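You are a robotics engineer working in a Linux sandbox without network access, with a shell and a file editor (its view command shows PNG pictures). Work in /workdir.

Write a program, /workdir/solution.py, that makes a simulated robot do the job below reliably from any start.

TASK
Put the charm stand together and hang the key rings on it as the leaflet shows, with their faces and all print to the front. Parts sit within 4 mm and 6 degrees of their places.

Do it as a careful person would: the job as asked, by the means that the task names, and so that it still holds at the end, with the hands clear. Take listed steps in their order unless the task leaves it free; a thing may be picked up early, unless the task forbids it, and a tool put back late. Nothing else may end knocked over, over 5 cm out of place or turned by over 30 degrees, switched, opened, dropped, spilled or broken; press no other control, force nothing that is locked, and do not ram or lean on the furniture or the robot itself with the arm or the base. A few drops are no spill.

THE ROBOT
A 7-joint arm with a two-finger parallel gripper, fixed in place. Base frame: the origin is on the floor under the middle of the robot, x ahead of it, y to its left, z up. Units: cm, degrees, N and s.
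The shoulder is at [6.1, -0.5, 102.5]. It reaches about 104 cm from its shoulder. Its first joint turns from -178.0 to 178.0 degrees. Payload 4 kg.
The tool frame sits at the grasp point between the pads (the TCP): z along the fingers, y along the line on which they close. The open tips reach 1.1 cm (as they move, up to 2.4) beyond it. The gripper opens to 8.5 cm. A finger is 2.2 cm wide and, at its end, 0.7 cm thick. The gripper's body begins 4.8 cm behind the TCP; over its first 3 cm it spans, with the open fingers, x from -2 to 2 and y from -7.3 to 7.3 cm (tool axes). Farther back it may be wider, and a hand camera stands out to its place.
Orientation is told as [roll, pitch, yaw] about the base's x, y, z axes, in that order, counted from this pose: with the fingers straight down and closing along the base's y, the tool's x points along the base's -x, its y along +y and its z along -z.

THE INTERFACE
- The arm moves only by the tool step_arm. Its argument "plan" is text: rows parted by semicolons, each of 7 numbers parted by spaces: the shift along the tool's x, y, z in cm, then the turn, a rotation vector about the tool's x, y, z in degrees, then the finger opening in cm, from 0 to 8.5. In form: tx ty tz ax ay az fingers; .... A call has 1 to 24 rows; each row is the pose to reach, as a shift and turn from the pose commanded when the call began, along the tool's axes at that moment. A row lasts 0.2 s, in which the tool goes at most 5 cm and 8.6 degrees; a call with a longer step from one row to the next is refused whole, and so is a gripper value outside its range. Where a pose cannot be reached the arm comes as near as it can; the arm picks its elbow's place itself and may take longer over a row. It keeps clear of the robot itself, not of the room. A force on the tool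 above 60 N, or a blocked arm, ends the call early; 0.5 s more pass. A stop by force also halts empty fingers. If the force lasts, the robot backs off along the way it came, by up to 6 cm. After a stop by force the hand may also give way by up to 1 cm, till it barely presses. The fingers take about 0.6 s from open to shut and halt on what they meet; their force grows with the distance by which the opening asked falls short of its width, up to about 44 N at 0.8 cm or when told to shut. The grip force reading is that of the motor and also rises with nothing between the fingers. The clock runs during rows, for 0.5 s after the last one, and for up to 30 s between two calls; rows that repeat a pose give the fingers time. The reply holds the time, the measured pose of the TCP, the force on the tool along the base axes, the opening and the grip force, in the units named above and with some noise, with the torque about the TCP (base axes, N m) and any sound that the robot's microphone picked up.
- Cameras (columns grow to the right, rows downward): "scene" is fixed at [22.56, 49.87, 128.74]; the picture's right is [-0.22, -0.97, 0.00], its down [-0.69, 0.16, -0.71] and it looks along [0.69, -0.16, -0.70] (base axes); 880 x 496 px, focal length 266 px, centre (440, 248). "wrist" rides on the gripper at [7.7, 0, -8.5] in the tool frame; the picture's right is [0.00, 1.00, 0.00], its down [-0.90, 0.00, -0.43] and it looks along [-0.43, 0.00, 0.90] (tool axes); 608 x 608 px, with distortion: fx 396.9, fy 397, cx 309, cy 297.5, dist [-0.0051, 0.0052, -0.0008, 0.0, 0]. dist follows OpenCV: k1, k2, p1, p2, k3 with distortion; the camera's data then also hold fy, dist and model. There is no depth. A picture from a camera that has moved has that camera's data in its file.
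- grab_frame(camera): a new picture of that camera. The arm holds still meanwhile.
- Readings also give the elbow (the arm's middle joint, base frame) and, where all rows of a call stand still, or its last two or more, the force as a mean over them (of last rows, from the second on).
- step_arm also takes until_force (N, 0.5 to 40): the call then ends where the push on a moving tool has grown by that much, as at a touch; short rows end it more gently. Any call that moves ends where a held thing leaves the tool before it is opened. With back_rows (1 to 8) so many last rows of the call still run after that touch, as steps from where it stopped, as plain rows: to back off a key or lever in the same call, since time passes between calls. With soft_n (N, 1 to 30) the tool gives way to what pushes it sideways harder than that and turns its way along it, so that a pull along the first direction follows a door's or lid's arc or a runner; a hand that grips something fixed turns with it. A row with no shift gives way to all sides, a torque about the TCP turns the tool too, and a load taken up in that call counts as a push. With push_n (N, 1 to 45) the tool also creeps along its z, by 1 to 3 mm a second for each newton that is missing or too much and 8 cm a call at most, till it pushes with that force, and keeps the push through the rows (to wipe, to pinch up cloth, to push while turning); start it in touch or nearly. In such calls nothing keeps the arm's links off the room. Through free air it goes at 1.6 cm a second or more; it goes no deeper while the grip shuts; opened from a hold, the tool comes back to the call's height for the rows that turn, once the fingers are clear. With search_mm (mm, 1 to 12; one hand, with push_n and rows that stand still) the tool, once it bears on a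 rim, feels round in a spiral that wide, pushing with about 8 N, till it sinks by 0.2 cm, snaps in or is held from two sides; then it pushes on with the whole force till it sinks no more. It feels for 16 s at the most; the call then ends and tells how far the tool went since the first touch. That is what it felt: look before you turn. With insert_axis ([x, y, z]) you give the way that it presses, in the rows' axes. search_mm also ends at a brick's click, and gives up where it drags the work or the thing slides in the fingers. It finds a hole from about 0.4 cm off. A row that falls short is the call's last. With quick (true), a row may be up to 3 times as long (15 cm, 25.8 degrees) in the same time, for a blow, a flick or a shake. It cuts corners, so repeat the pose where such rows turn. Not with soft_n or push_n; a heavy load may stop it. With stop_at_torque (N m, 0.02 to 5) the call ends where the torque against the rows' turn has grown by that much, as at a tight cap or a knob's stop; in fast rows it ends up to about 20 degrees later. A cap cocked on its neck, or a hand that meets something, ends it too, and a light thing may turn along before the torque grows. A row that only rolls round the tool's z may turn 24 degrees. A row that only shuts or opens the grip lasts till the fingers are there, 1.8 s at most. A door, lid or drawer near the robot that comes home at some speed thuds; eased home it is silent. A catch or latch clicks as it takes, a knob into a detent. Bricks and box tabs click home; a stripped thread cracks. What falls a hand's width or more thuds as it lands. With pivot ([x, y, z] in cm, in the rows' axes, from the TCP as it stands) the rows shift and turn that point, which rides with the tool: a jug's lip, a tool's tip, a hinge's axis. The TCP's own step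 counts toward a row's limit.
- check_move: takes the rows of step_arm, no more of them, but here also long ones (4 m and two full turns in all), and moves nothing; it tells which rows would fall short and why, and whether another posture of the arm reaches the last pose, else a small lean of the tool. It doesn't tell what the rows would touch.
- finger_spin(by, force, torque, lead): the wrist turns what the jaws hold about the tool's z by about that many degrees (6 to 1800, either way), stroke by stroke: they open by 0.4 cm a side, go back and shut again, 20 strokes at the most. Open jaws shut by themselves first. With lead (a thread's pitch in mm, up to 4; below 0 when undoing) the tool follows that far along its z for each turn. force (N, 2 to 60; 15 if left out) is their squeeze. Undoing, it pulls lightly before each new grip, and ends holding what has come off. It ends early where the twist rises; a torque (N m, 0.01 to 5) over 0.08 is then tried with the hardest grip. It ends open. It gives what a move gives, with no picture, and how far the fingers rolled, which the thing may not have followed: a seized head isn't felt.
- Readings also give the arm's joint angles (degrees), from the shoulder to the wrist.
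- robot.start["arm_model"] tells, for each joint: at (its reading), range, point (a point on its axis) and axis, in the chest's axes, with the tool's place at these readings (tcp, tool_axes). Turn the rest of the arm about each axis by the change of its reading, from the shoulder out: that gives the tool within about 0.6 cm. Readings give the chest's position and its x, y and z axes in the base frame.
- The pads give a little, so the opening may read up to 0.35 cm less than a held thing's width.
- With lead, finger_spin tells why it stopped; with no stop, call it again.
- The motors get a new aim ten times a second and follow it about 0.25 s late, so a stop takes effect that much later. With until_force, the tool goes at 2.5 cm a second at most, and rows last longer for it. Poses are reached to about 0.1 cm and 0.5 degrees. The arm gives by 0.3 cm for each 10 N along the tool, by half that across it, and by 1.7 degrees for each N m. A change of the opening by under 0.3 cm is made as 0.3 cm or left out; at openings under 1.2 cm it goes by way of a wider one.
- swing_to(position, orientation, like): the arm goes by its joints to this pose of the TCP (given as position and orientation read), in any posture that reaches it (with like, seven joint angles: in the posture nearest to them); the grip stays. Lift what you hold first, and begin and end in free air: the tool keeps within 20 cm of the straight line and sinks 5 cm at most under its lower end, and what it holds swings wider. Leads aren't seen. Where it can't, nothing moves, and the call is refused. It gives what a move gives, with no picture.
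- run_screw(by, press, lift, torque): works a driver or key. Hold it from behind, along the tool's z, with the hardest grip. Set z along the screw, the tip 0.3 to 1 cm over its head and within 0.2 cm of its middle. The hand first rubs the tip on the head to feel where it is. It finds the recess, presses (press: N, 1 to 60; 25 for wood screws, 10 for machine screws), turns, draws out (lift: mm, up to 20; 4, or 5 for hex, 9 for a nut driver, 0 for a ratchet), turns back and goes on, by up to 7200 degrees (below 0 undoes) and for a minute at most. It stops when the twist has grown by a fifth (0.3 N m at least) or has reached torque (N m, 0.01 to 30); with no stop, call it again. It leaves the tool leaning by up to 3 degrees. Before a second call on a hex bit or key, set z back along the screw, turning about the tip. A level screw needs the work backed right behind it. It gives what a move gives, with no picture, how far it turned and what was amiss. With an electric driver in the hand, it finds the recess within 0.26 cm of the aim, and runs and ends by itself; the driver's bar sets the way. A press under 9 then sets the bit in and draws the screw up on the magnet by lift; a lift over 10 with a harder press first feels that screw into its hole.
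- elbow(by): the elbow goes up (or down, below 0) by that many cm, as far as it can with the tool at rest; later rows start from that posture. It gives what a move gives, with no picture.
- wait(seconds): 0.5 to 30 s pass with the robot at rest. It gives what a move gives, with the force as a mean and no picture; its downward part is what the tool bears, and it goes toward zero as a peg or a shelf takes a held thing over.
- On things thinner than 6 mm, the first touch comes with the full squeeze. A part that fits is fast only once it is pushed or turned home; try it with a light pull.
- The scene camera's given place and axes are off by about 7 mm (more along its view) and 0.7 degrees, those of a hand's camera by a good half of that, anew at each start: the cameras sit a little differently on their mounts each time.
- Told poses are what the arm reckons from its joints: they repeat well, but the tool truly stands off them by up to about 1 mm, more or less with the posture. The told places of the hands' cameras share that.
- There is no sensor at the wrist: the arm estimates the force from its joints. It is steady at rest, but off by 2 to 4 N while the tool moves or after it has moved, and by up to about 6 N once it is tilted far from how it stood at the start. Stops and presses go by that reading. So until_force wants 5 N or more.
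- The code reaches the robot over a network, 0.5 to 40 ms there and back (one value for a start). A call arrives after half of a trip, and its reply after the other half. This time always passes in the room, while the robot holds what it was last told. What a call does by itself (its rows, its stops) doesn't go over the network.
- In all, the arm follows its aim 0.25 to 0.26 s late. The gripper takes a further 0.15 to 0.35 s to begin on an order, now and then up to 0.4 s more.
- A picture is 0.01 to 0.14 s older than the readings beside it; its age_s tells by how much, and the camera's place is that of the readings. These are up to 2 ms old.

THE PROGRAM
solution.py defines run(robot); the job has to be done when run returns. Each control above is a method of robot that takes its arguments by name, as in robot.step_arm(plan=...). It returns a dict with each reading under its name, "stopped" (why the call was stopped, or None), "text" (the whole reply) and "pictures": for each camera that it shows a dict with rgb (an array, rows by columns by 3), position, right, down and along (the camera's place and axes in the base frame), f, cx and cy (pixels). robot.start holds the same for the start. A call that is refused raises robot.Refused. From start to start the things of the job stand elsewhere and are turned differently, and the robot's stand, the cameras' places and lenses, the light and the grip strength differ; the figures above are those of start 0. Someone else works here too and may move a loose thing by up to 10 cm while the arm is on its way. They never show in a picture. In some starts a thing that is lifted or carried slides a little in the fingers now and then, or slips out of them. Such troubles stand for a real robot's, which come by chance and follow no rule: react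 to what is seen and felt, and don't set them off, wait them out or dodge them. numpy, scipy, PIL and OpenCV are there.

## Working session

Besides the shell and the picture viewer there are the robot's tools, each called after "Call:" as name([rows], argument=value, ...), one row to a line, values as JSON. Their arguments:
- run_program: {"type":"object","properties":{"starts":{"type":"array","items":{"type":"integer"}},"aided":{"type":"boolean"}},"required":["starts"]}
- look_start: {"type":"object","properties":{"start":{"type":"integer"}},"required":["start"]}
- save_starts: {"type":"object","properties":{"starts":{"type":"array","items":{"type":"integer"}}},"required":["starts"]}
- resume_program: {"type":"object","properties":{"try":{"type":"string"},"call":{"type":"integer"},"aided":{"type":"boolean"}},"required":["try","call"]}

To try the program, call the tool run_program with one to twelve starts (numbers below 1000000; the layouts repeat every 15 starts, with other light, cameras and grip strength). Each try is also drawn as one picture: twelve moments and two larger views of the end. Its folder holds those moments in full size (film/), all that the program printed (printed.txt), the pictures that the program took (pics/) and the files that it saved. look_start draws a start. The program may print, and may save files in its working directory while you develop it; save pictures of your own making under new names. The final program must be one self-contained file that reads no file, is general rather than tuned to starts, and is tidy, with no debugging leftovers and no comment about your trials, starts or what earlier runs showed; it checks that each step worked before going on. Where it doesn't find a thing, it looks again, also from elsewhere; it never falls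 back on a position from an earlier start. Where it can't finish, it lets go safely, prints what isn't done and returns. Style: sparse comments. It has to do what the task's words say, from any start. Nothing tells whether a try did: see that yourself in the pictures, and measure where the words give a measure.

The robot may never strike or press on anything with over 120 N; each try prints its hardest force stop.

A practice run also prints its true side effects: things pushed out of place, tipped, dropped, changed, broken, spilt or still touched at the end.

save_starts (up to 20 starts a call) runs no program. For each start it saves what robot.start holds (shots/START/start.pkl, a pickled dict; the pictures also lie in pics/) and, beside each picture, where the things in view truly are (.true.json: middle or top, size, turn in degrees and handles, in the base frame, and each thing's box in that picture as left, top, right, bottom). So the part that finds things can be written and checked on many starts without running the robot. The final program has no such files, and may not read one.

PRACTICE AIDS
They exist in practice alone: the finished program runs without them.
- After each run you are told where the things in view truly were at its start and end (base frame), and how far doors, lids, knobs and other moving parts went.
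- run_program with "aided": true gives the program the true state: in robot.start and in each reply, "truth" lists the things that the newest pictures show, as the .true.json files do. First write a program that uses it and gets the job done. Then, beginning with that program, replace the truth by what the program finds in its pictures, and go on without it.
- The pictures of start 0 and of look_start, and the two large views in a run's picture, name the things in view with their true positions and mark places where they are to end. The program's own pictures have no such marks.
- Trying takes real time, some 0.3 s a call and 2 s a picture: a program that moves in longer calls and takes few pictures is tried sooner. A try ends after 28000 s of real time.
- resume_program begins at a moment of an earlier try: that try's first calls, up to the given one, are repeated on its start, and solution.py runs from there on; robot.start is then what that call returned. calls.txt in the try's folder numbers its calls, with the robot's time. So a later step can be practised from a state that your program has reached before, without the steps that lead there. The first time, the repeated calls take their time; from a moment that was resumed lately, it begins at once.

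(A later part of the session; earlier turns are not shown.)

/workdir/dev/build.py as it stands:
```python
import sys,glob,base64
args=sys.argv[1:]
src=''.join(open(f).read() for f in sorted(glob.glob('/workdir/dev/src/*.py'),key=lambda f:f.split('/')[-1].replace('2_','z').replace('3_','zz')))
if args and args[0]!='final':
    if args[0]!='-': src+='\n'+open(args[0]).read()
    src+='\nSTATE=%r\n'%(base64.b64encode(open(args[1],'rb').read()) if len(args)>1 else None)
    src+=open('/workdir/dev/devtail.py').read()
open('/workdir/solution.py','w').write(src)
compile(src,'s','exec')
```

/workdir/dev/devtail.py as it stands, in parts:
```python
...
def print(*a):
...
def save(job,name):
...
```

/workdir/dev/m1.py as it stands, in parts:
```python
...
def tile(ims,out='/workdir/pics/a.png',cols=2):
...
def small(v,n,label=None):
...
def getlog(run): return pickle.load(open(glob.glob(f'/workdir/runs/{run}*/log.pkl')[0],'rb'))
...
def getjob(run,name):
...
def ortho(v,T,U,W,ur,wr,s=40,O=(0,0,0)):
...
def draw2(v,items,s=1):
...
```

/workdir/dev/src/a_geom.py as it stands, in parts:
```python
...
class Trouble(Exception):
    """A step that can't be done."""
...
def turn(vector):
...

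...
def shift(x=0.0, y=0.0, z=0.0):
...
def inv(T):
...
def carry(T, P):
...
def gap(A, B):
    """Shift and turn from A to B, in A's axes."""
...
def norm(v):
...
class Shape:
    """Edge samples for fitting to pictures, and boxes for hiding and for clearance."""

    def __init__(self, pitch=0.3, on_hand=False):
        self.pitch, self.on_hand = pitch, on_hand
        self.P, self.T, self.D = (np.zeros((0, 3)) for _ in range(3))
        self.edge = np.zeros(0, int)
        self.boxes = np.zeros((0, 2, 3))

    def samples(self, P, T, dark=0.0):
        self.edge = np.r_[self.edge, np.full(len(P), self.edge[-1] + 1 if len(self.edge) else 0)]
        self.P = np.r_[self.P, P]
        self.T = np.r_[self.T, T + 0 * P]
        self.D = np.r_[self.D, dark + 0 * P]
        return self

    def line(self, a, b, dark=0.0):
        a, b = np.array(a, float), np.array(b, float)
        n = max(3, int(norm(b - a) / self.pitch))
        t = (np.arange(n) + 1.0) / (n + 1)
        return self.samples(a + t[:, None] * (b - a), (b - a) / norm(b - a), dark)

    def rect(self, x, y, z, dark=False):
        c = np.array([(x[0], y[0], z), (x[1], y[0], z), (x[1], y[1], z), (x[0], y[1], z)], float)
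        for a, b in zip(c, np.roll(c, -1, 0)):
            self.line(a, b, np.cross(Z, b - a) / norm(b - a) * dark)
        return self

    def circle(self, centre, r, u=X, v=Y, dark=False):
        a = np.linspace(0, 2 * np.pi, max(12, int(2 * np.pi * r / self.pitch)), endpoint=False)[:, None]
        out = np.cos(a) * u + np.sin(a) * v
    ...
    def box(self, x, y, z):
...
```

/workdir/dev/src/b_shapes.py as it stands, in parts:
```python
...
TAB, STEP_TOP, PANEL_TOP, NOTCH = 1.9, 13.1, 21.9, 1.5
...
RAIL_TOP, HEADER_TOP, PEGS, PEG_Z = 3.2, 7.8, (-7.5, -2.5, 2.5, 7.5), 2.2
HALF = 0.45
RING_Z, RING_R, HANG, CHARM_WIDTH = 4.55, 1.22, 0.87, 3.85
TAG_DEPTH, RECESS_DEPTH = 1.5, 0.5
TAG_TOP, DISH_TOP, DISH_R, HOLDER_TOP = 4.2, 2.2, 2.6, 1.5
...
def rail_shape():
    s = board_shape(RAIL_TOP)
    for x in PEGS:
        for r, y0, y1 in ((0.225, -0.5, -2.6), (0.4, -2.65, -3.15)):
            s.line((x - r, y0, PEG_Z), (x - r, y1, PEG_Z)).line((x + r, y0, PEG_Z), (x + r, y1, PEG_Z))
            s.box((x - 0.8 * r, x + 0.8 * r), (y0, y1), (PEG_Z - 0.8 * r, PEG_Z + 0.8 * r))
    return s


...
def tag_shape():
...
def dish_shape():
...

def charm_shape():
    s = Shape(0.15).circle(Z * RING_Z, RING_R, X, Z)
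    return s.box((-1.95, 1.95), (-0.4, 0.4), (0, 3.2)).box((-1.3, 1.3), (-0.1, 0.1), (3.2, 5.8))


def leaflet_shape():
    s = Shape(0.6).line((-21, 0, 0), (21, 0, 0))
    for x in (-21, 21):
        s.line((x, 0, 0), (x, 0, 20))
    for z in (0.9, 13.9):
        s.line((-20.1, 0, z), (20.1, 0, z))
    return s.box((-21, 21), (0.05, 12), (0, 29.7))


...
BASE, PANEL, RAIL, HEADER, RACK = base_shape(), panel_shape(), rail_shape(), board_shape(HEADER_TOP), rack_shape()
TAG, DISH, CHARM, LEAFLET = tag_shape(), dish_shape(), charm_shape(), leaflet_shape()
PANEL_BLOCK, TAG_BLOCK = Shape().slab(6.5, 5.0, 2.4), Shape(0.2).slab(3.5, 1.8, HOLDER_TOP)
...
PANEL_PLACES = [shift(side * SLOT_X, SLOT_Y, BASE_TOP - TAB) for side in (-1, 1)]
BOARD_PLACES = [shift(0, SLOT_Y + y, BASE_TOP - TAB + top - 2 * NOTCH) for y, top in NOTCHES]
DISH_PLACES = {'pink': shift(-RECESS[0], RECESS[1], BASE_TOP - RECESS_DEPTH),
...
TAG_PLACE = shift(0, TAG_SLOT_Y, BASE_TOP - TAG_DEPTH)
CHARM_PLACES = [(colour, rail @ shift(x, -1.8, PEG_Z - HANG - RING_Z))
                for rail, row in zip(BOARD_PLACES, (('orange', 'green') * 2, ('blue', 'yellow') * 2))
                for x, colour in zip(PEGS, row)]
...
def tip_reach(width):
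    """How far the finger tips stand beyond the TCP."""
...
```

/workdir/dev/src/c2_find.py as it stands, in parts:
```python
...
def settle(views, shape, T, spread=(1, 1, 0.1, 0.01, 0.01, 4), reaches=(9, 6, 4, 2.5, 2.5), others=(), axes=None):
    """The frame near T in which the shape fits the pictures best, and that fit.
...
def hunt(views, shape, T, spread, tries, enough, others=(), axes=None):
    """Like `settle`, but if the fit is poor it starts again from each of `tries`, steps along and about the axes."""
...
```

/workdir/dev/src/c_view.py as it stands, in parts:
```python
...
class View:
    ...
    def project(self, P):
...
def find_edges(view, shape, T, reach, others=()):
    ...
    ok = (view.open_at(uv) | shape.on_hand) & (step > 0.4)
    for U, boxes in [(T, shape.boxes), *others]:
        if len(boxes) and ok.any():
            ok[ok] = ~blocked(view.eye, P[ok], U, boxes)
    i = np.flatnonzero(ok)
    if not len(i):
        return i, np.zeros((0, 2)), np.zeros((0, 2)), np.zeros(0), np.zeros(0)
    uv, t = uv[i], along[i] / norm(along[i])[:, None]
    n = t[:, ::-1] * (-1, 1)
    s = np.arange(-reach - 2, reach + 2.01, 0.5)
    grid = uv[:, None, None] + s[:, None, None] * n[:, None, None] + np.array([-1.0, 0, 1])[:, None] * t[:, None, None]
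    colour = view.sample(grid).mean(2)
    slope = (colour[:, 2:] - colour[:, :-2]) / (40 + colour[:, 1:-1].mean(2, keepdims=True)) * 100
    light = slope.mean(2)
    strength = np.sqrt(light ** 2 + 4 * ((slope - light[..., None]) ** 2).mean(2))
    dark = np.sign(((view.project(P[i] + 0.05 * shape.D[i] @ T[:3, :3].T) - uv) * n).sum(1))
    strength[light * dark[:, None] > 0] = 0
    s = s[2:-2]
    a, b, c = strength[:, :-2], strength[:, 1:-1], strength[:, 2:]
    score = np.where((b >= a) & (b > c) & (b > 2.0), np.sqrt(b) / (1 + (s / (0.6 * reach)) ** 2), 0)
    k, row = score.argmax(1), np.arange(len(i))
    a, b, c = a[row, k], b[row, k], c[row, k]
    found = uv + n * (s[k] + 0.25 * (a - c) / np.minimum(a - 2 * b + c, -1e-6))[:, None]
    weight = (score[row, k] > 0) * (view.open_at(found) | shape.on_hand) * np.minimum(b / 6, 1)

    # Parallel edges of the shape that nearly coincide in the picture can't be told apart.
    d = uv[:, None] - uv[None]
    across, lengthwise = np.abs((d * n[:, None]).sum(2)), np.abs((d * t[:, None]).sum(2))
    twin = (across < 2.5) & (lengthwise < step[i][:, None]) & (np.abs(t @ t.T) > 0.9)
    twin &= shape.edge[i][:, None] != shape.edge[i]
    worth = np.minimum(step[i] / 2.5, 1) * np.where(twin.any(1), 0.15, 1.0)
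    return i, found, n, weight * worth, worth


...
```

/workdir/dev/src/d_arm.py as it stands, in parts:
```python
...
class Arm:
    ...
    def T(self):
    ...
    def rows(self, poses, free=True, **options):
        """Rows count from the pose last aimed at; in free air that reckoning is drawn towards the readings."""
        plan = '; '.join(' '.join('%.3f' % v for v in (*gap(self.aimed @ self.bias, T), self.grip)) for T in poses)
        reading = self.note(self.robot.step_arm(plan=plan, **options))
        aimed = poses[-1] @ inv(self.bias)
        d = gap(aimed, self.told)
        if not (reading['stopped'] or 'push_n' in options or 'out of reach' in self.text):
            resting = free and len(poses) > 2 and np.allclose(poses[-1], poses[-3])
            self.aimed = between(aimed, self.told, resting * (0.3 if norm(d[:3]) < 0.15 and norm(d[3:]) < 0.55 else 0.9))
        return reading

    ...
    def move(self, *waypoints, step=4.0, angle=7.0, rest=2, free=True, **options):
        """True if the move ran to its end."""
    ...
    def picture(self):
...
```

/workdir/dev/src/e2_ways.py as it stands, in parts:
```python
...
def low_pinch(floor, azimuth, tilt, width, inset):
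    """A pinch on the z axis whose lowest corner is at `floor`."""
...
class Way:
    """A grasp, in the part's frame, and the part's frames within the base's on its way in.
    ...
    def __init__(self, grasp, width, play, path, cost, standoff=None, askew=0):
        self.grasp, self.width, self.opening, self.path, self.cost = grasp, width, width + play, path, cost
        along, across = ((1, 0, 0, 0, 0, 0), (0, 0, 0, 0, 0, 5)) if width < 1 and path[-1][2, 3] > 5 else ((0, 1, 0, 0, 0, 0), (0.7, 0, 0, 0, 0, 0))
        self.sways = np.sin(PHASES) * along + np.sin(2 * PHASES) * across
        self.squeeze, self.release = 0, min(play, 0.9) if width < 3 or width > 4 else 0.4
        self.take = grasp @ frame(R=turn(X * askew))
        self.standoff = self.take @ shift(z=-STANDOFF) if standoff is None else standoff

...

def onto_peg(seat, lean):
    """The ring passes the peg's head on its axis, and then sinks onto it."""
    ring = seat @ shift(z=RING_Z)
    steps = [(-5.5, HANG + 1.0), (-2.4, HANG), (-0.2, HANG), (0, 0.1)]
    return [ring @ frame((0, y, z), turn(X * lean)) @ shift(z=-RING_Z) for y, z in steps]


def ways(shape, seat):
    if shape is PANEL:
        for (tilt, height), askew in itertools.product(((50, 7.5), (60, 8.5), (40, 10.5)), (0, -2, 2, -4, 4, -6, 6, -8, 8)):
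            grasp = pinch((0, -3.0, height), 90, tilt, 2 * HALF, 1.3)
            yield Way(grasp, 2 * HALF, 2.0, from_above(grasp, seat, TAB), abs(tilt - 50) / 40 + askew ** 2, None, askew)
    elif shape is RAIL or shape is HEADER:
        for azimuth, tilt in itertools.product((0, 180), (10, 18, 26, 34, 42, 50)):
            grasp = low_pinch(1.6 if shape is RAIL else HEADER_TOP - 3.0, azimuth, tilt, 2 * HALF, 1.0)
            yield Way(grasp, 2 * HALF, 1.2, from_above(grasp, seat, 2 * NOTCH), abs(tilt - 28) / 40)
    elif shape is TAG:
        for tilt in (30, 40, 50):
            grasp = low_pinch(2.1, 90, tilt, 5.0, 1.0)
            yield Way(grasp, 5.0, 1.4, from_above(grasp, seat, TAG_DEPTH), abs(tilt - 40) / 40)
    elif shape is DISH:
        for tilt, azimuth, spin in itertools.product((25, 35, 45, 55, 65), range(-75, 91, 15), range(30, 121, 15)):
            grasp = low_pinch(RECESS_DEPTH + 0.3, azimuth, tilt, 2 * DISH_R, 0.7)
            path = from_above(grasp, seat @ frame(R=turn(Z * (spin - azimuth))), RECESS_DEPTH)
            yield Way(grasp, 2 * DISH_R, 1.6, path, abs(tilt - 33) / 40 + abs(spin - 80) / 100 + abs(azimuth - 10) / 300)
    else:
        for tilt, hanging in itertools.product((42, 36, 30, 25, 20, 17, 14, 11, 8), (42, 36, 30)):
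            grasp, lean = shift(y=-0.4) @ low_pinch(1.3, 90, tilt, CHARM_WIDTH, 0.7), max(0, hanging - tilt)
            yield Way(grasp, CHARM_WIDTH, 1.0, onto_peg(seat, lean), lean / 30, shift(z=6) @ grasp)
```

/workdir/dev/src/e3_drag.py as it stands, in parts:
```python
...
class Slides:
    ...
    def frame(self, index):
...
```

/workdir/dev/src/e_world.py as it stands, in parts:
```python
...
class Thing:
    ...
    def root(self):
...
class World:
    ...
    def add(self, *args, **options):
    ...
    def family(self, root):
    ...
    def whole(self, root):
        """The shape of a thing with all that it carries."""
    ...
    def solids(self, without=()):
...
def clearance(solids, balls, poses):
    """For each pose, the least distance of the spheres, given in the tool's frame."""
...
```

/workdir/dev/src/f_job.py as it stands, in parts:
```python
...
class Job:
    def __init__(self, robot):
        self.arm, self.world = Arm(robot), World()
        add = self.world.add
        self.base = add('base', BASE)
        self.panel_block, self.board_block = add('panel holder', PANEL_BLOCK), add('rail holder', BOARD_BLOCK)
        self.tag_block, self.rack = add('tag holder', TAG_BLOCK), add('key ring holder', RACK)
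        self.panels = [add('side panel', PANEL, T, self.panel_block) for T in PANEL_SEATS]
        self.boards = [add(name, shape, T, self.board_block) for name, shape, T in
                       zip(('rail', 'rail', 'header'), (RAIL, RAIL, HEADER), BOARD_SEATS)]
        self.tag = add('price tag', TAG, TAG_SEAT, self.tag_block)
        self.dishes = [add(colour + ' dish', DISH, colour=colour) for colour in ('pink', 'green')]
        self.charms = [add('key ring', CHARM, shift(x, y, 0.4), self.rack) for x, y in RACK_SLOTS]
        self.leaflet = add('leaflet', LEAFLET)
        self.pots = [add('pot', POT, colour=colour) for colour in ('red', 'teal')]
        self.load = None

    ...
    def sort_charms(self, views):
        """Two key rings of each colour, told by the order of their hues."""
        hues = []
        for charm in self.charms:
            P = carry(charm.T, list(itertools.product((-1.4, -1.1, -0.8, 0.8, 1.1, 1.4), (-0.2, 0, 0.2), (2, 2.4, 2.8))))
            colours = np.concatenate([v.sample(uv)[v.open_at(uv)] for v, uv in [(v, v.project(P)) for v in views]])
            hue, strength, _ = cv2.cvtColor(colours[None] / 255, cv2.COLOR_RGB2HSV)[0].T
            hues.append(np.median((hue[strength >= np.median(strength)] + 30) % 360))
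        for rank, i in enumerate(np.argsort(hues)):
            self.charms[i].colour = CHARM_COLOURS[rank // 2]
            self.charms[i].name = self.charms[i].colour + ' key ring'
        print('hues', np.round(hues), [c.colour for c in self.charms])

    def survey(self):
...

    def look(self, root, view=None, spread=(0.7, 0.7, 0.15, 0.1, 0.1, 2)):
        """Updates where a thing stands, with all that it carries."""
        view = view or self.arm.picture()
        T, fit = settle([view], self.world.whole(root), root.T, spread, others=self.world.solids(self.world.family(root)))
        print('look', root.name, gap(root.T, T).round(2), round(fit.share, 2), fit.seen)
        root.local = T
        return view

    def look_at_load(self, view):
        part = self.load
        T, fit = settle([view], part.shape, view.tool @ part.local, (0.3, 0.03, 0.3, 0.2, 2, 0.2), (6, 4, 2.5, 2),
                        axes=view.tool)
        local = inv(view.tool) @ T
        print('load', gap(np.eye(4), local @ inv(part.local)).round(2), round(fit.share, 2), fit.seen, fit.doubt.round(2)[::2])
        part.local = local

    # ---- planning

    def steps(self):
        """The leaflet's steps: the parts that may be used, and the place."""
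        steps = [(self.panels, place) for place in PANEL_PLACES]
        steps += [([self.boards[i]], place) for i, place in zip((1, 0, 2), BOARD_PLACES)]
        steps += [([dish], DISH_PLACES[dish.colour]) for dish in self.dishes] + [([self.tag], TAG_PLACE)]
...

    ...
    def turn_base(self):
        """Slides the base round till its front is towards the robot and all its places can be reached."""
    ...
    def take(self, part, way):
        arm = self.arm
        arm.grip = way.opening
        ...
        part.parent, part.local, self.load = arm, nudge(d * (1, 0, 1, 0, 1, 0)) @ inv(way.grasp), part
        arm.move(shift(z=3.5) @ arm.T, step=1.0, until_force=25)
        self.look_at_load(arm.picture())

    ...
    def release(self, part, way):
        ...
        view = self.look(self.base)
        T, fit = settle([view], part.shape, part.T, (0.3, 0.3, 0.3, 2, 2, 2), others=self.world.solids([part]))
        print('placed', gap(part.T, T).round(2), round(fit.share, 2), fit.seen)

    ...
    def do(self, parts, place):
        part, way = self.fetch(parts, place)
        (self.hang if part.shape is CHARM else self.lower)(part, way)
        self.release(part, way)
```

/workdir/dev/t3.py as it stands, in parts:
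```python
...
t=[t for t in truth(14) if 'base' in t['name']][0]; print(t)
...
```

View /workdir/pics/a.png

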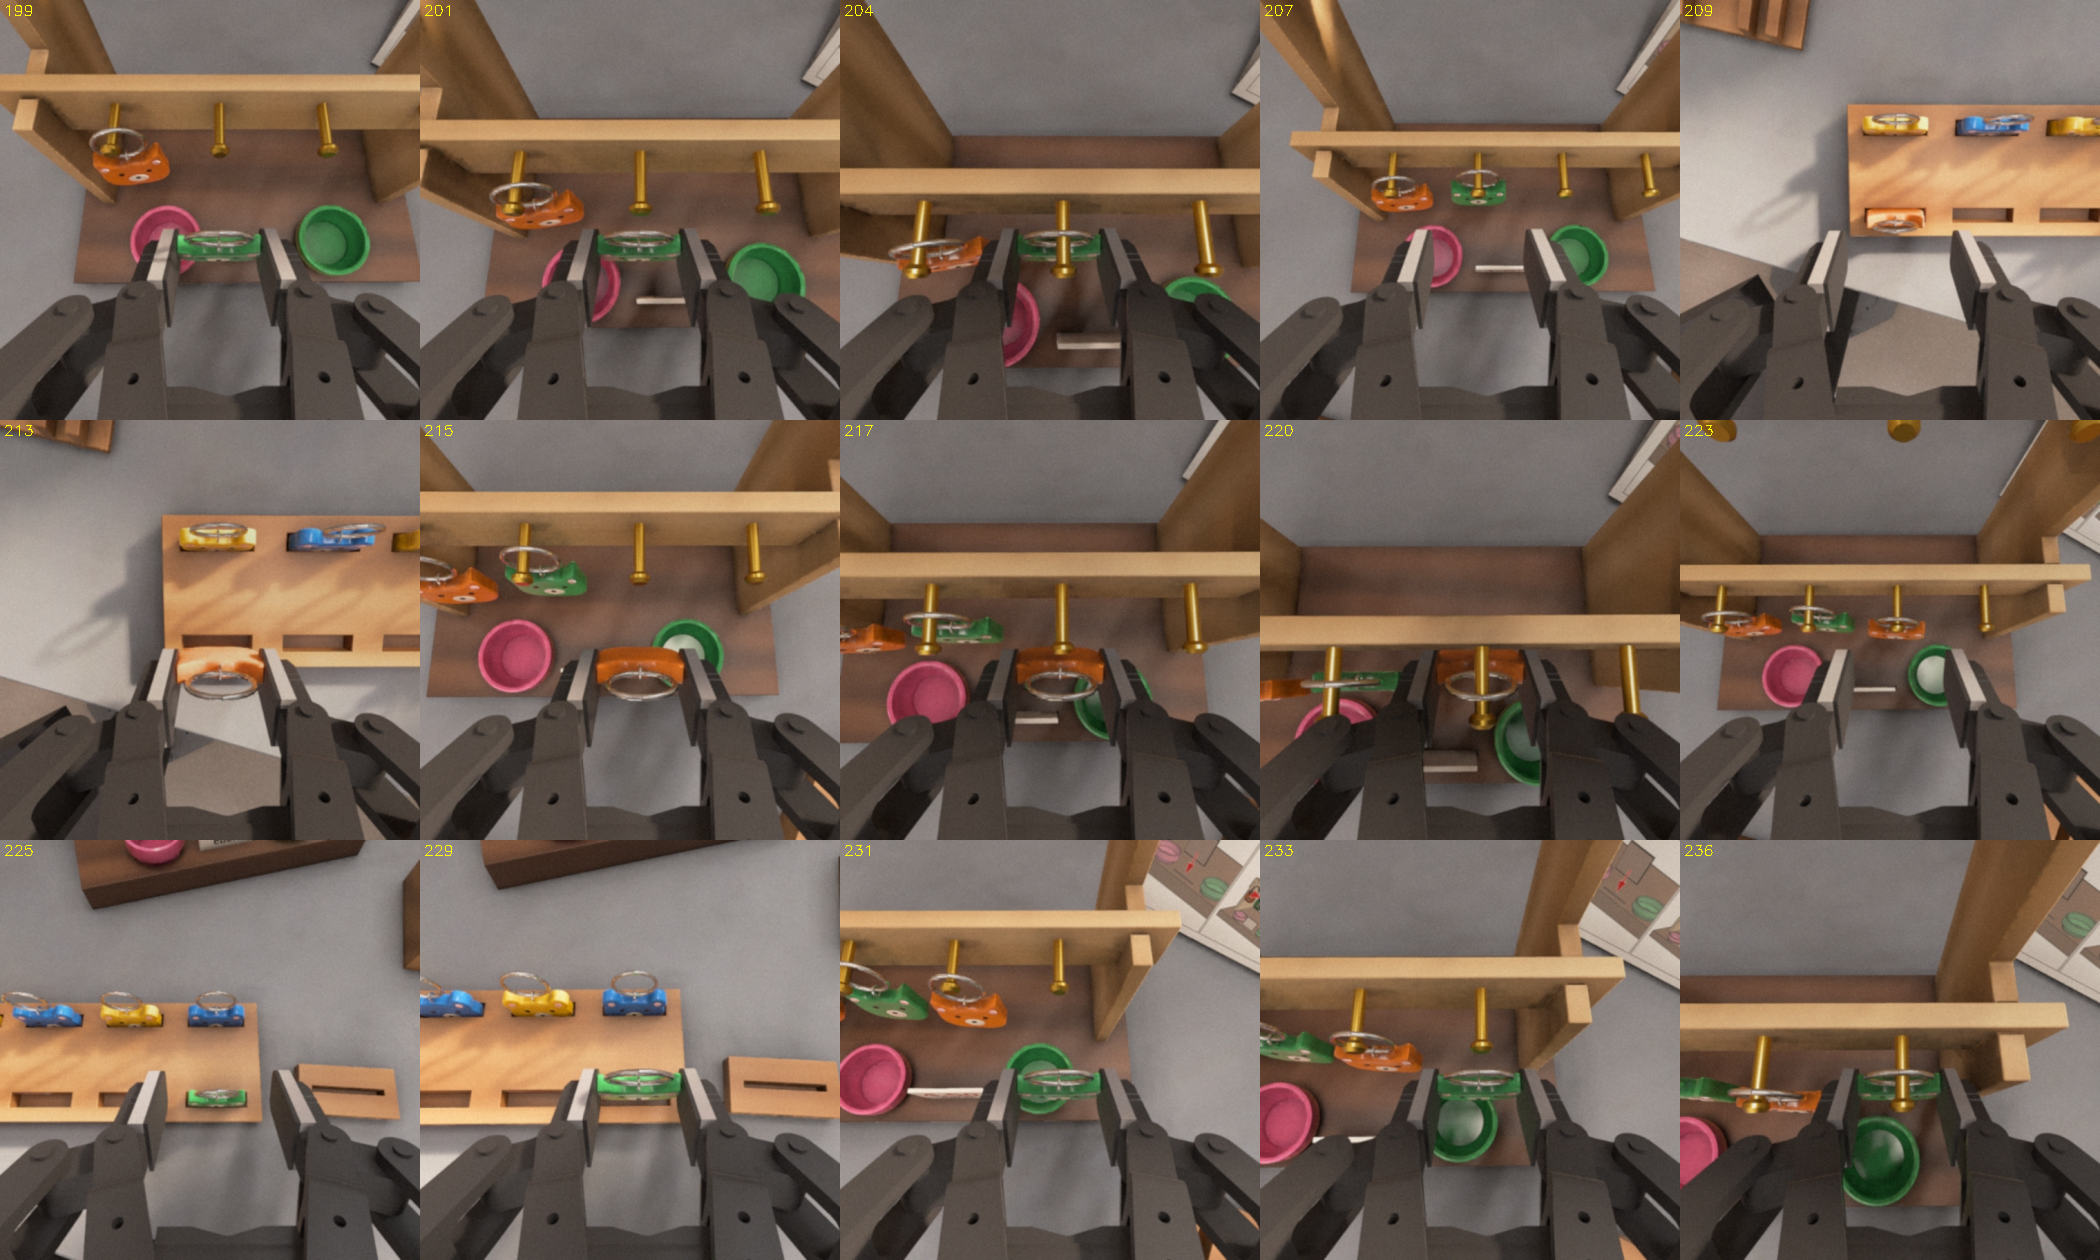

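```bash
cd /workdir; cat > dev/t21.py <<'E'
exec(open('/workdir/dev/m1.py').read())
j,V=getjob('009','survey')
ims=[]
for k in (16,18):
    v=V[k]; T,fit=settle([v],j.world.whole(j.rack),j.rack.T); j.rack.local=T; print(fit.share,[ (i,carry(inv(c.T),v.eye).round(1)) for i,c in enumerate(j.charms) if abs(carry(inv(c.T),v.eye)[0])<7])
    ims.append(small(v,500,k))
tile(ims)
E
python3 dev/t21.py
```

```text
0.9980153431982381 [(2, array([  5.6, -12.2,  15.1])), (3, array([ -0.6, -12.2,  15.1])), (6, array([  5.6, -18.2,  15.1])), (7, array([ -0.6, -18.2,  15.1]))]
0.9014063163494571 [(2, array([ 2.1,  1. , 23.3])), (3, array([-4.1,  1. , 23.3])), (6, array([ 2.1, -5. , 23.3])), (7, array([-4.1, -5. , 23.3]))]
```

View /workdir/pics/a.png

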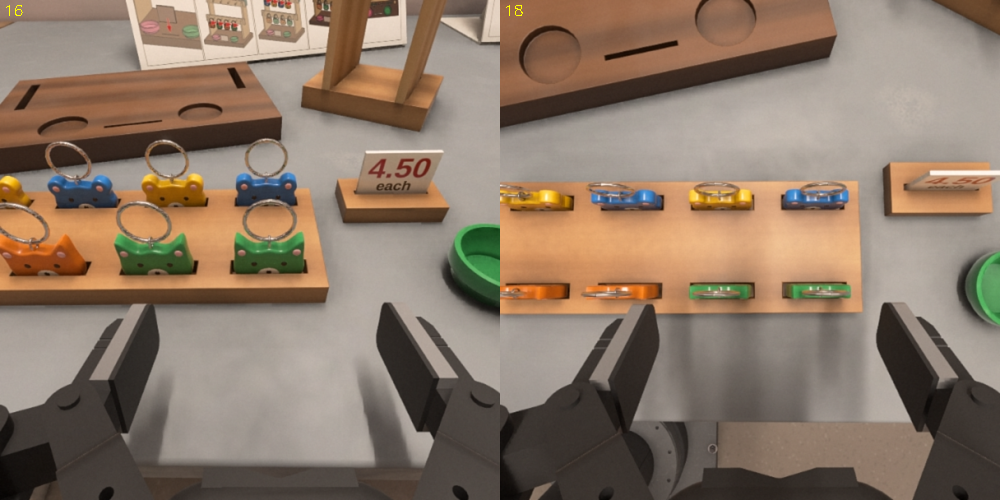

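```bash
cd /workdir; cat > dev/t21.py <<'E'
exec(open('/workdir/dev/m1.py').read())
j,V=getjob('009','survey')
v=V[16]; T,fit=settle([v],j.world.whole(j.rack),j.rack.T); j.rack.local=T
ims=[ortho(v,j.charms[i].T,X,Z,(-2.6,2.6),(-0.6,6.2),70,(0,-.4,0)) for i in (3,7)]
j,V=getjob('018','s15')
for k,place in ((199,0),(231,2)):
    v=V[k]; T,fit=settle([v],j.world.whole(j.base),j.base.T)
    C=T@CHARM_PLACES[place][1]@shift(0,{0:-.3,2:-.75}[place],.15)
    ims.append(ortho(v,C,X,Z,(-2.6,2.6),(-0.6,6.2),70,(0,-.4,0)))
tile(ims,cols=4)
E
python3 dev/t21.py
```

```text
(no output)
```

View /workdir/pics/a.png

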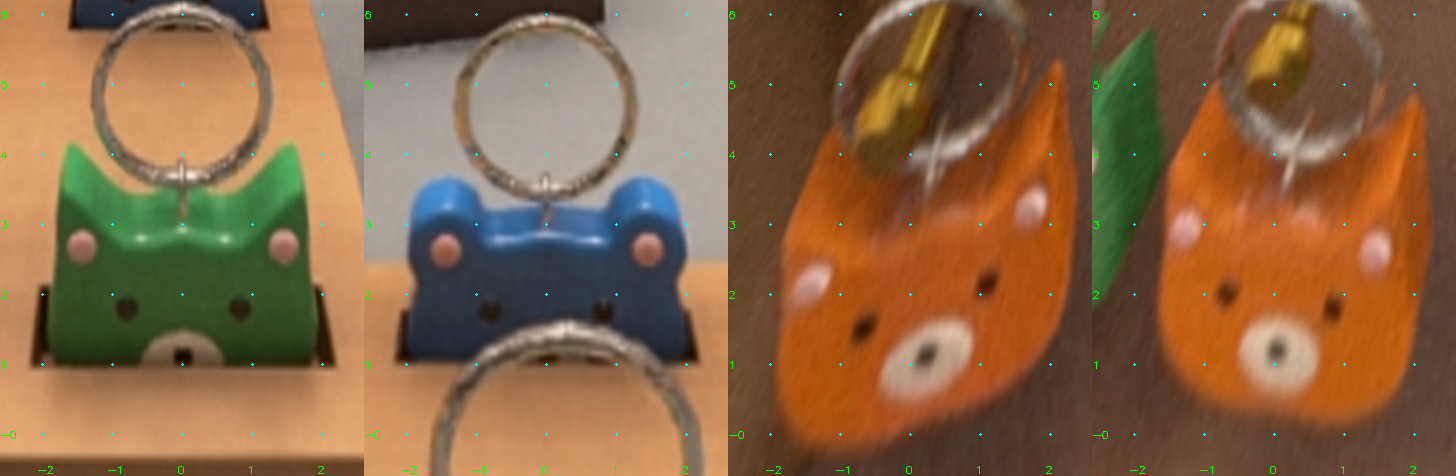

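```bash
cd /workdir; python3 - <<'E'
p='/workdir/dev/src/a_geom.py'; s=open(p).read()
s=s.replace('''    """Edge samples for fitting to pictures, and boxes for hiding and for clearance."""
''','''    """Edge samples for fitting to pictures, and boxes for hiding and for clearance.

    A sample has a point P, a tangent T, a darker side D if that is known, and a radius R if it is a wire's side."""
''')
s=s.replace("self.edge = np.zeros(0, int)","self.edge, self.R = np.zeros(0, int), np.zeros(0)")
s=s.replace('''    def samples(self, P, T, dark=0.0):''','''    def samples(self, P, T, dark=0.0, radius=0.0):''')
s=s.replace('''        self.D = np.r_[self.D, dark + 0 * P]
        return self
''','''        self.D = np.r_[self.D, dark + 0 * P]
        self.R = np.r_[self.R, radius + 0 * P[:, 0]]
        return self

    def wire(self, radius):
        """Makes the last edge the middle of a round wire."""
        last = self.edge == self.edge[-1]
        self.R[last] = radius
        return self.samples(self.P[last], self.T[last], radius=-radius)

    def curve(self, points):
        points = np.array(points, float)
        gone = np.r_[0, np.cumsum(norm(np.diff(points, axis=0)))]
        P = np.stack([np.interp(np.arange(0, gone[-1], self.pitch), gone, c) for c in points.T], 1)
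        T = np.gradient(P, axis=0)
        return self.samples(P, T / norm(T)[:, None])
''')
open(p,'w').write(s)

p='/workdir/dev/src/b_shapes.py'; s=open(p).read()
s=s.replace('''            s.line((x - r, y0, PEG_Z), (x - r, y1, PEG_Z)).line((x + r, y0, PEG_Z), (x + r, y1, PEG_Z))
''','''            s.line((x, y0, PEG_Z), (x, y1, PEG_Z)).wire(r)
''')
a=s.index("def charm_shape"); b=s.index("def leaflet_shape")
s=s[:a]+'''def charm_shape(ear):
    s = Shape(0.15).circle(Z * RING_Z, RING_R, X, Z).wire(0.09)
    half = [(0, 0), (0.8, 0.03), (1.3, 0.16), (1.65, 0.42), (1.83, 0.8), (1.88, 1.4), *ear, (0.8, 2.8), (0.2, 2.83)]
    for side in (-1, 1):
        for y in (-0.37, 0.37):
            s.curve([(side * x, y, z) for x, z in half])
        s.circle((side * 1.45, -0.43, 2.68), 0.21, X, Z).circle((side * 0.82, -0.43, 1.8), 0.16, X, Z, dark=True)
    s.circle((0, -0.43, 1.0), 0.55, X, Z)
    for x, z in ((1.0, (0.05, 2.8)), (1.5, (0.3, 3.0)), (1.8, (0.8, 2.7))):
        s.box((-x, x), (-0.39, 0.39), z)
    return s


'''+s[b:]
s=s.replace("shape.D[i] @ T[:3, :3].T)","shape.D[i] @ T[:3, :3].T, shape.R[i])")
s=s.replace("TAG, DISH, CHARM, LEAFLET = tag_shape(), dish_shape(), charm_shape(), leaflet_shape()",'''TAG, DISH, LEAFLET = tag_shape(), dish_shape(), leaflet_shape()
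CAT = charm_shape([(1.86, 2.1), (1.78, 2.8), (1.62, 3.42)])
BEAR = charm_shape([(1.84, 2.2), (1.99, 2.6), (1.9, 2.98), (1.6, 3.18), (1.25, 3.16), (1.0, 2.98)])
CHARM = CAT''')
s=s.replace("TAG_DEPTH, RECESS_DEPTH = 1.5, 0.5","TAG_DEPTH, RECESS_DEPTH, LAP = 1.05, 0.5, 2.87")
s=s.replace("top - 2 * NOTCH) for y, top","top - LAP) for y, top")
open(p,'w').write(s)

p='/workdir/dev/src/c_view.py'; s=open(p).read()
s=s.replace('''    n = t[:, ::-1] * (-1, 1)
    s = np.arange(-reach''','''    n = t[:, ::-1] * (-1, 1)
    dark = np.sign(((view.project(P[i] + 0.05 * shape.D[i] @ T[:3, :3].T) - uv) * n).sum(1))
    flank = n * (shape.R[i] * view.f[0] / norm(P[i] - view.eye))[:, None]
    uv = uv + flank
    s = np.arange(-reach''')
s=s.replace('''    dark = np.sign(((view.project(P[i] + 0.05 * shape.D[i] @ T[:3, :3].T) - uv) * n).sum(1))
    strength[''','''    strength[''')
s=s.replace("return i, found, n, weight * worth, worth","return i, found - flank, n, weight * worth, worth")
open(p,'w').write(s)
E
grep -n "2 \* NOTCH" dev/src/*.py
cat > dev/t22.py <<'E'
exec(open('/workdir/dev/m1.py').read())
j,V=getjob('018','s15')
for c in j.charms: c.shape=CAT if c.colour in('orange','green') else BEAR
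for b,P in zip((1,0,2),BOARD_PLACES): j.boards[b].local=P
j.tag.local=TAG_PLACE
order=sorted(j.charms,key=lambda c:(c.local[2,3]>10,c.local[0,3]))
tr=[(-.3,5),(-.07,-4),(-.8,-7),(0,0),(0,0),(-.07,6),(.06,-8),None]
ims=[]
for n,c in enumerate(order):
  c.local=CHARM_PLACES[n][1]
for n,c in enumerate(order):
  k=191+16*n; v=V[k]
  T,fit=settle([v],j.world.whole(j.base),j.base.T); j.base.local=T
  tries=[(0,y,0,0,0,w) for y in(-.6,-.3,0,.3) for w in(-7,0,7)]
  T,fit=hunt([v],c.shape,c.T,(.1,.5,.1,2,1,8),tries,.9,j.world.solids([c]),c.T@shift(z=5.6))
  print(k,gap(c.T,T).round(2),round(fit.share,2),fit.seen,fit.doubt.round(2),tr[n])
  im=draw2(v,[(c.shape,T,j.world.solids([c]))],2); u=(v.project(carry(T,(0,0,3)))*2).astype(int); ims.append(im[u[1]-90:u[1]+90,u[0]-130:u[0]+130])
for n,c in enumerate(order[:4]):
  v=V[183+16*n]; tilt=[25,42,17,42][n]; G=shift(y=-0.4) @ low_pinch(1.3, 90, tilt, CHARM_WIDTH, 0.7)
  T0=v.tool@inv(G); T,fit=settle([v],c.shape,T0,(.3,.03,.3,.2,3,.2),(6,4,2.5,2),axes=v.tool)
  print(gap(T0,T).round(2),round(fit.share,2),fit.seen,fit.doubt.round(2))
  im=draw2(v,[(c.shape,T)],1.5); u=(v.project(carry(T,(0,0,3)))*1.5).astype(int); ims.append(im[u[1]-90:u[1]+90,u[0]-130:u[0]+130])
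tile(ims,cols=4)
E
python3 dev/t22.py
```

```text
dev/src/e2_ways.py:76:            yield Way(grasp, 2 * HALF, 1.2, from_above(grasp, seat, 2 * NOTCH), abs(tilt - 28) / 40)Traceback (most recent call last):
  File "/workdir/dev/t22.py", line 12, in <module>
    k=191+16*n; v=V[k]
                  ~^^^
KeyError: 191
```

View /workdir/pics/a.png

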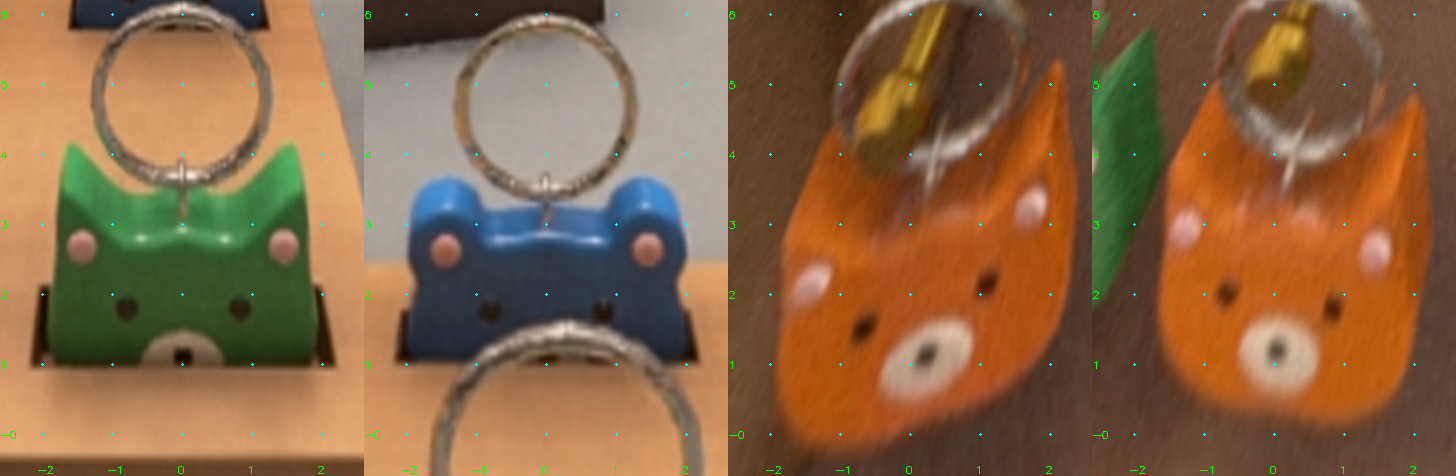

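```bash
cd /workdir; sed -i 's/from_above(grasp, seat, 2 \* NOTCH)/from_above(grasp, seat, LAP)/' dev/src/e2_ways.py; sed -i 's/k=191+16\*n;/K=sorted(V); k=K[-43+6*n];/; s/v=V\[183+16\*n\]/v=V[K[-46+6*n]]/' dev/t22.py; python3 dev/t22.py
```

```text
189 [ 0.06 -0.24  0.04  0.26 -0.06  8.95] 0.78 282 [0.02 0.03 0.09 0.22 0.49 0.35] (-0.3, 5)
207 [ 0.11  0.11  0.01  0.15 -1.07 -0.12] 0.76 287 [0.02 0.04 0.08 0.24 0.45 0.38] (-0.07, -4)
223 [ 0.02 -0.65  0.01  0.18  0.01 -3.16] 0.79 284 [0.03 0.02 0.09 0.18 0.6  0.31] (-0.8, -7)
239 [ 0.15  0.01 -0.01  0.21 -1.45  0.02] 0.77 279 [0.02 0.04 0.08 0.24 0.44 0.38] (0, 0)
255 [-0.15  0.1   0.02  0.32  1.54  1.  ] 0.76 281 [0.02 0.04 0.08 0.25 0.49 0.38] (0, 0)
271 [ 0.06  0.06  0.02  0.25 -0.89 -1.47] 0.74 280 [0.02 0.04 0.08 0.24 0.49 0.41] (-0.07, 6)
287 [ 0.1   0.    0.01  0.3  -0.54  0.43] 0.76 273 [0.03 0.03 0.09 0.21 0.54 0.32] (0.06, -8)
303 [ 0.15 -0.16  0.01 -0.38 -0.58 -1.03] 0.65 252 [0.04 0.02 0.1  0.21 0.77 0.39] None
[-0.01 -0.    0.08 -0.08 -0.    0.01] 0.96 176 [0.07 0.01 0.11 0.19 0.21 0.17]
[-0.02 -0.09 -0.01 -0.01 -0.02 -0.  ] 0.93 232 [0.08 0.02 0.12 0.18 0.23 0.17]
[ 0.01 -0.03 -0.13 -0.    0.    0.01] 0.85 174 [0.04 0.01 0.06 0.19 0.21 0.17]
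[-0.01 -0.03  0.02  0.33 -0.    0.07] 0.92 235 [0.08 0.02 0.12 0.18 0.25 0.17]
```

View /workdir/pics/a.png

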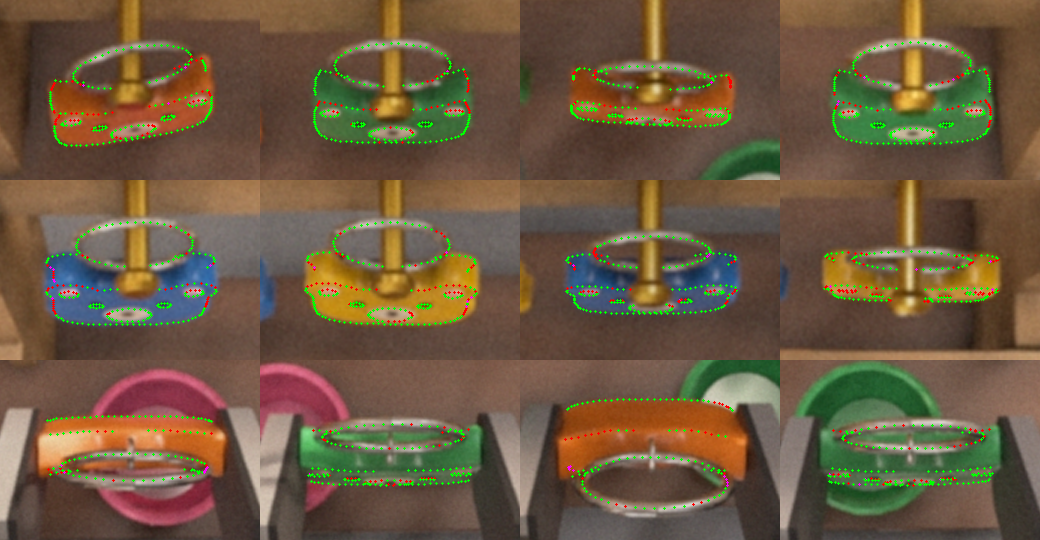

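```bash
cd /workdir; cat > dev/t23.py <<'E'
exec(open('/workdir/dev/m1.py').read())
j,V=getjob('018','s15'); L=getlog('018')
for c in j.charms: c.shape=CAT if c.colour in('orange','green') else BEAR
for b,P in zip((1,0,2),BOARD_PLACES): j.boards[b].local=P
j.tag.local=TAG_PLACE
order=sorted(j.charms,key=lambda c:(c.local[2,3]>10,c.local[0,3]))
for n,c in enumerate(order): c.local=CHARM_PLACES[n][1]
K=sorted(V)
for m in range(-43,0):
  if (m+43)%6 in (1,2): continue
  k=K[m]; v=V[k]; s=f'{k} t={L[k-1][2]["time"]:.0f} '
  for n,c in enumerate(order):
    if -43+6*n>m: continue
    tries=[(0,y,0,0,0,w) for y in(-.6,-.3,0,.3) for w in(-7,0,7)]
    T,fit=hunt([v],c.shape,c.T,(.2,.5,.1,2,2,8),tries,.72,j.world.solids([c]),c.T@shift(z=5.6))
    d=gap(c.T,T); s+=' | %5.1f %5.2f'%(d[5],d[1]) if fit.seen>150 and fit.share>.6 else ' |            '
  print(s)
E
python3 dev/t23.py
```

```text
189 t=416  |   9.0 -0.25
199 t=443  |   9.1 -0.25
201 t=445  |   9.1 -0.25
204 t=448  |   0.3 -0.37
207 t=452  |   5.6 -0.38 |  -0.1  0.05
215 t=468  |   4.9 -0.39 |   0.6  0.08
217 t=469  |             |  -0.1  0.10
220 t=473  |             |   1.6  0.22
223 t=477  |   5.1 -0.34 |  -4.3 -0.10 |  -3.1 -0.68
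231 t=491  |             |  -3.6 -0.13 |  -2.2 -0.64
233 t=493  |             |  -4.7 -0.12 |  -2.6 -0.65
236 t=497  |             |             |  -1.8 -0.62
239 t=500  |             |  -4.4 -0.04 |  -6.4 -0.79 |   0.1 -0.09
247 t=514  |             |             |  -7.4 -0.78 |   2.9  0.00
249 t=516  |   5.2 -0.36 |             |             |            
252 t=520  |   4.9 -0.26 |             |             |            
255 t=524  |   5.6 -0.36 |             |             |  -0.8 -0.05 |   0.9  0.10
263 t=538  |             |             |             |  -0.7 -0.12 |   1.4  0.09
265 t=540  |             |  -4.8 -0.06 |             |             |   1.4  0.09
268 t=544  |             |  -4.8  0.08 |             |             |   4.2  0.29
271 t=548  |             |  -3.6 -0.03 |             |             |   0.3  0.05 |  -1.8  0.04
279 t=562  |   6.9 -0.39 |             |  -0.2 -0.71 |             |   0.6  0.06 |  -1.2  0.06
281 t=565  |             |             |  -6.9 -0.67 |             |   0.1  0.05 |  -1.6  0.03
284 t=569  |             |             |  -7.2 -0.67 |             |             |  -1.5  0.19
287 t=572  |   5.7 -0.37 |             |  -6.5 -0.74 |             |   0.2  0.04 |  -4.6 -0.01 |   0.2 -0.02
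295 t=588  |   7.0 -0.35 |  -3.6  0.00 |             |   0.6  0.03 |             |  -4.4 -0.00 |   1.1 -0.04
297 t=590  |   5.8 -0.44 |  -0.2 -0.11 |             |   0.9 -0.14 |             |  -4.1 -0.02 |   0.7 -0.03
300 t=594  |             |             |             |             |             |             |   0.1  0.04
303 t=597  |   6.4 -0.40 |  -3.5 -0.10 |             |  -0.2 -0.15 |             |   6.6 -0.06 |  -7.5 -0.04 |  -1.6  0.08
```

```bash
cd /workdir
python3 - <<'E'
p='/workdir/dev/src/e2_ways.py'; s=open(p).read()
a=s.index("def onto_peg"); b=s.index("def ways")
s=s[:a]+'''def onto_peg(seat, lean):
    """The ring passes the peg's head on its axis, and then sinks onto it; it leans about where it will bear."""
    steps = [(-5.5, 0.25, HANG + 1.0), (-2.2, 0.25, HANG), (-0.1, 0.2, HANG), (0, 0.05, 0.05)]
    bearing_z = RING_Z + RING_R
    return [seat @ frame((x, y, bearing_z + z), turn(X * lean)) @ shift(z=-bearing_z) for y, x, z in steps]


'''+s[b:]
s=s.replace('''            grasp, lean = shift(y=-0.4) @ low_pinch(1.3, 90, tilt, CHARM_WIDTH, 0.7), max(0, hanging - tilt)
            yield Way(grasp, CHARM_WIDTH, 1.0,''','''            width, floor = (3.77, 1.3) if shape is CAT else (4.03, 1.55)
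            grasp, lean = shift(y=-0.4) @ low_pinch(floor, 90, tilt, width, 0.6), max(0, hanging - tilt)
            yield Way(grasp, width, 1.0,''')
s=s.replace("min(play, 0.9) if width < 3 or width > 4 else 0.4","min(play, 0.9) if width < 3 or width > 4.5 else 0.35")
open(p,'w').write(s)
p='/workdir/dev/src/b_shapes.py'; s=open(p).read()
s=s.replace("CHARM = CAT\n","").replace("shift(x, -1.8, PEG_Z","shift(x, -1.7, PEG_Z").replace("RING_Z, RING_R, HANG, CHARM_WIDTH = 4.55, 1.22, 0.87, 3.85","RING_Z, RING_R, HANG = 4.55, 1.22, 0.87")
open(p,'w').write(s)
p='/workdir/dev/src/f_job.py'; s=open(p).read()
s=s.replace("add('key ring', CHARM,","add('key ring', CAT,").replace("part.shape is CHARM","part in self.charms")
s=s.replace('''            self.charms[i].name = self.charms[i].colour + ' key ring'
''','''            self.charms[i].name = self.charms[i].colour + ' key ring'
            self.charms[i].shape = BEAR if self.charms[i].colour in ('yellow', 'blue') else CAT
''')
a=s.index("    def look(self"); b=s.index("    # ---- planning")
s=s[:a]+'''    def look(self, root, view=None):
        """Updates where a thing stands, with all that it carries."""
        view = view or self.arm.picture()
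        others = self.world.solids(self.world.family(root))
        tries = [(x, y, 0, 0, 0, a) for x in (-1, 0, 1) for y in (-1, 0, 1) for a in (-3, 0, 3)]
        T, fit = hunt([view], self.world.whole(root), root.T, (0.7, 0.7, 0.1, 0.1, 0.1, 2), tries, 0.58, others)
        print('look', root.name, gap(root.T, T).round(2), round(fit.share, 2), fit.seen)
        if fit.share < 0.5:
            raise Trouble('lost ' + root.name)
        root.local = T
        return view

    def look_at_load(self, view):
        """Finds how the load sits in the fingers: it can slide and turn between the pads, mostly downwards."""
        part = self.load
        pads = view.tool @ shift(z=tip_reach(view.width) - 1)
        across = np.cross(pads[:3, 1], Z) / norm(np.cross(pads[:3, 1], Z))
        axes = frame(pads[:3, 3], np.c_[across, pads[:3, 1], np.cross(across, pads[:3, 1])])
        tries = [(0, 0, -z, 0, a, 0) for z in np.arange(0, 4.1, 0.5) for a in (0, -6, 6)]
        T, fit = hunt([view], part.shape, view.tool @ self.held, (0.08, 0.03, 0.2, 0.2, 1.5, 0.2), tries, 0.72, axes=axes)
        d = gap(axes, T @ inv(view.tool @ self.held) @ axes)
        print('load', d.round(2), round(fit.share, 2), fit.seen, round(self.arm.width, 2))
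        if fit.share < 0.55 or abs(self.arm.width - self.wide) > 0.5:
            raise Trouble('dropped')
        part.local = inv(view.tool) @ T
        if norm(d[:3]) > 0.3 or abs(d[4]) > 2.5:
            print('SLID')
            self.held = part.local

'''+s[b:]
s=s.replace('''        arm.move(shift(z=3.5) @ arm.T, step=1.0, until_force=25)''','''        self.held, self.wide = part.local, arm.width
        arm.move(shift(z=3.5) @ arm.T, step=1.0, until_force=25)''')
s=s.replace('''        T, fit = settle([view], part.shape, part.T, (0.3, 0.3, 0.3, 2, 2, 2), others=self.world.solids([part]))''','''        T, fit = settle([view], part.shape, part.T, (0.3, 0.3, 0.3, 2, 2, 5), others=self.world.solids([part]))''')
open(p,'w').write(s)
E
cat > dev/x7.py <<'E'
def run(robot):
    j=Job(robot); j.survey(); j.turn_base()
    try:
        for k,(parts,place) in enumerate(j.steps()):
            save(j,f's{k}'); j.do(parts,place)
    except Trouble as e:
        print('TROUBLE',e); save(j,'trouble'); robot.grab_frame(camera='scene')
E
cat > dev/ends.py <<'E'
# summary of run folders: python3 dev/ends.py 019
import sys,glob,re
for d in sorted(glob.glob(f'/workdir/runs/{sys.argv[1]}*'),key=lambda s:int(s.split('start')[1])):
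    L=open(d+'/calls.log').read().split('\n'); step=''; out=[]; offs=0
    for l in L:
        l=re.sub(' +',' ',l)
        if l.startswith('STEP'): step=l[5:].split()[0]+str(sum(x.startswith('STEP') for x in out)); out.append('STEP'); offs=0
        if l.startswith('off'):
            offs+=1
            if offs in(4,8,12): out.append(f'{step}: {offs} offs {l}')
        if l.startswith(('SLID','TROUBLE','!')) or 'False' in l or 'out of reach' in l or 'thud' in l or 'sound' in l or ('stopped' in l and 'as much' not in l): out.append(f'{step}: {prev if l.startswith(("SLID","TROUBLE")) else ""} {l[:220]}')
        if l.startswith('look'):
            v=[float(x) for x in re.findall(r'-?\d+\.?\d*',l)]
            if abs(v[0])+abs(v[1])>.7 or v[6]<.6: out.append(f'{step}: {l}')
        if l.startswith('placed'):
            v=[float(x) for x in re.findall(r'-?\d+\.?\d*',l)]
            if max(map(abs,v[:3]))>.33 or max(map(abs,v[3:6]))>4 or v[6]<.6: out.append(f'{step}: {l}')
        prev=l
    print('==',d.split('/')[-1],out.count('STEP'),'steps'); print('\n'.join('   '+x for x in out if x!='STEP'))
E
python3 dev/build.py dev/x7.py
```

```text
(no output)
```

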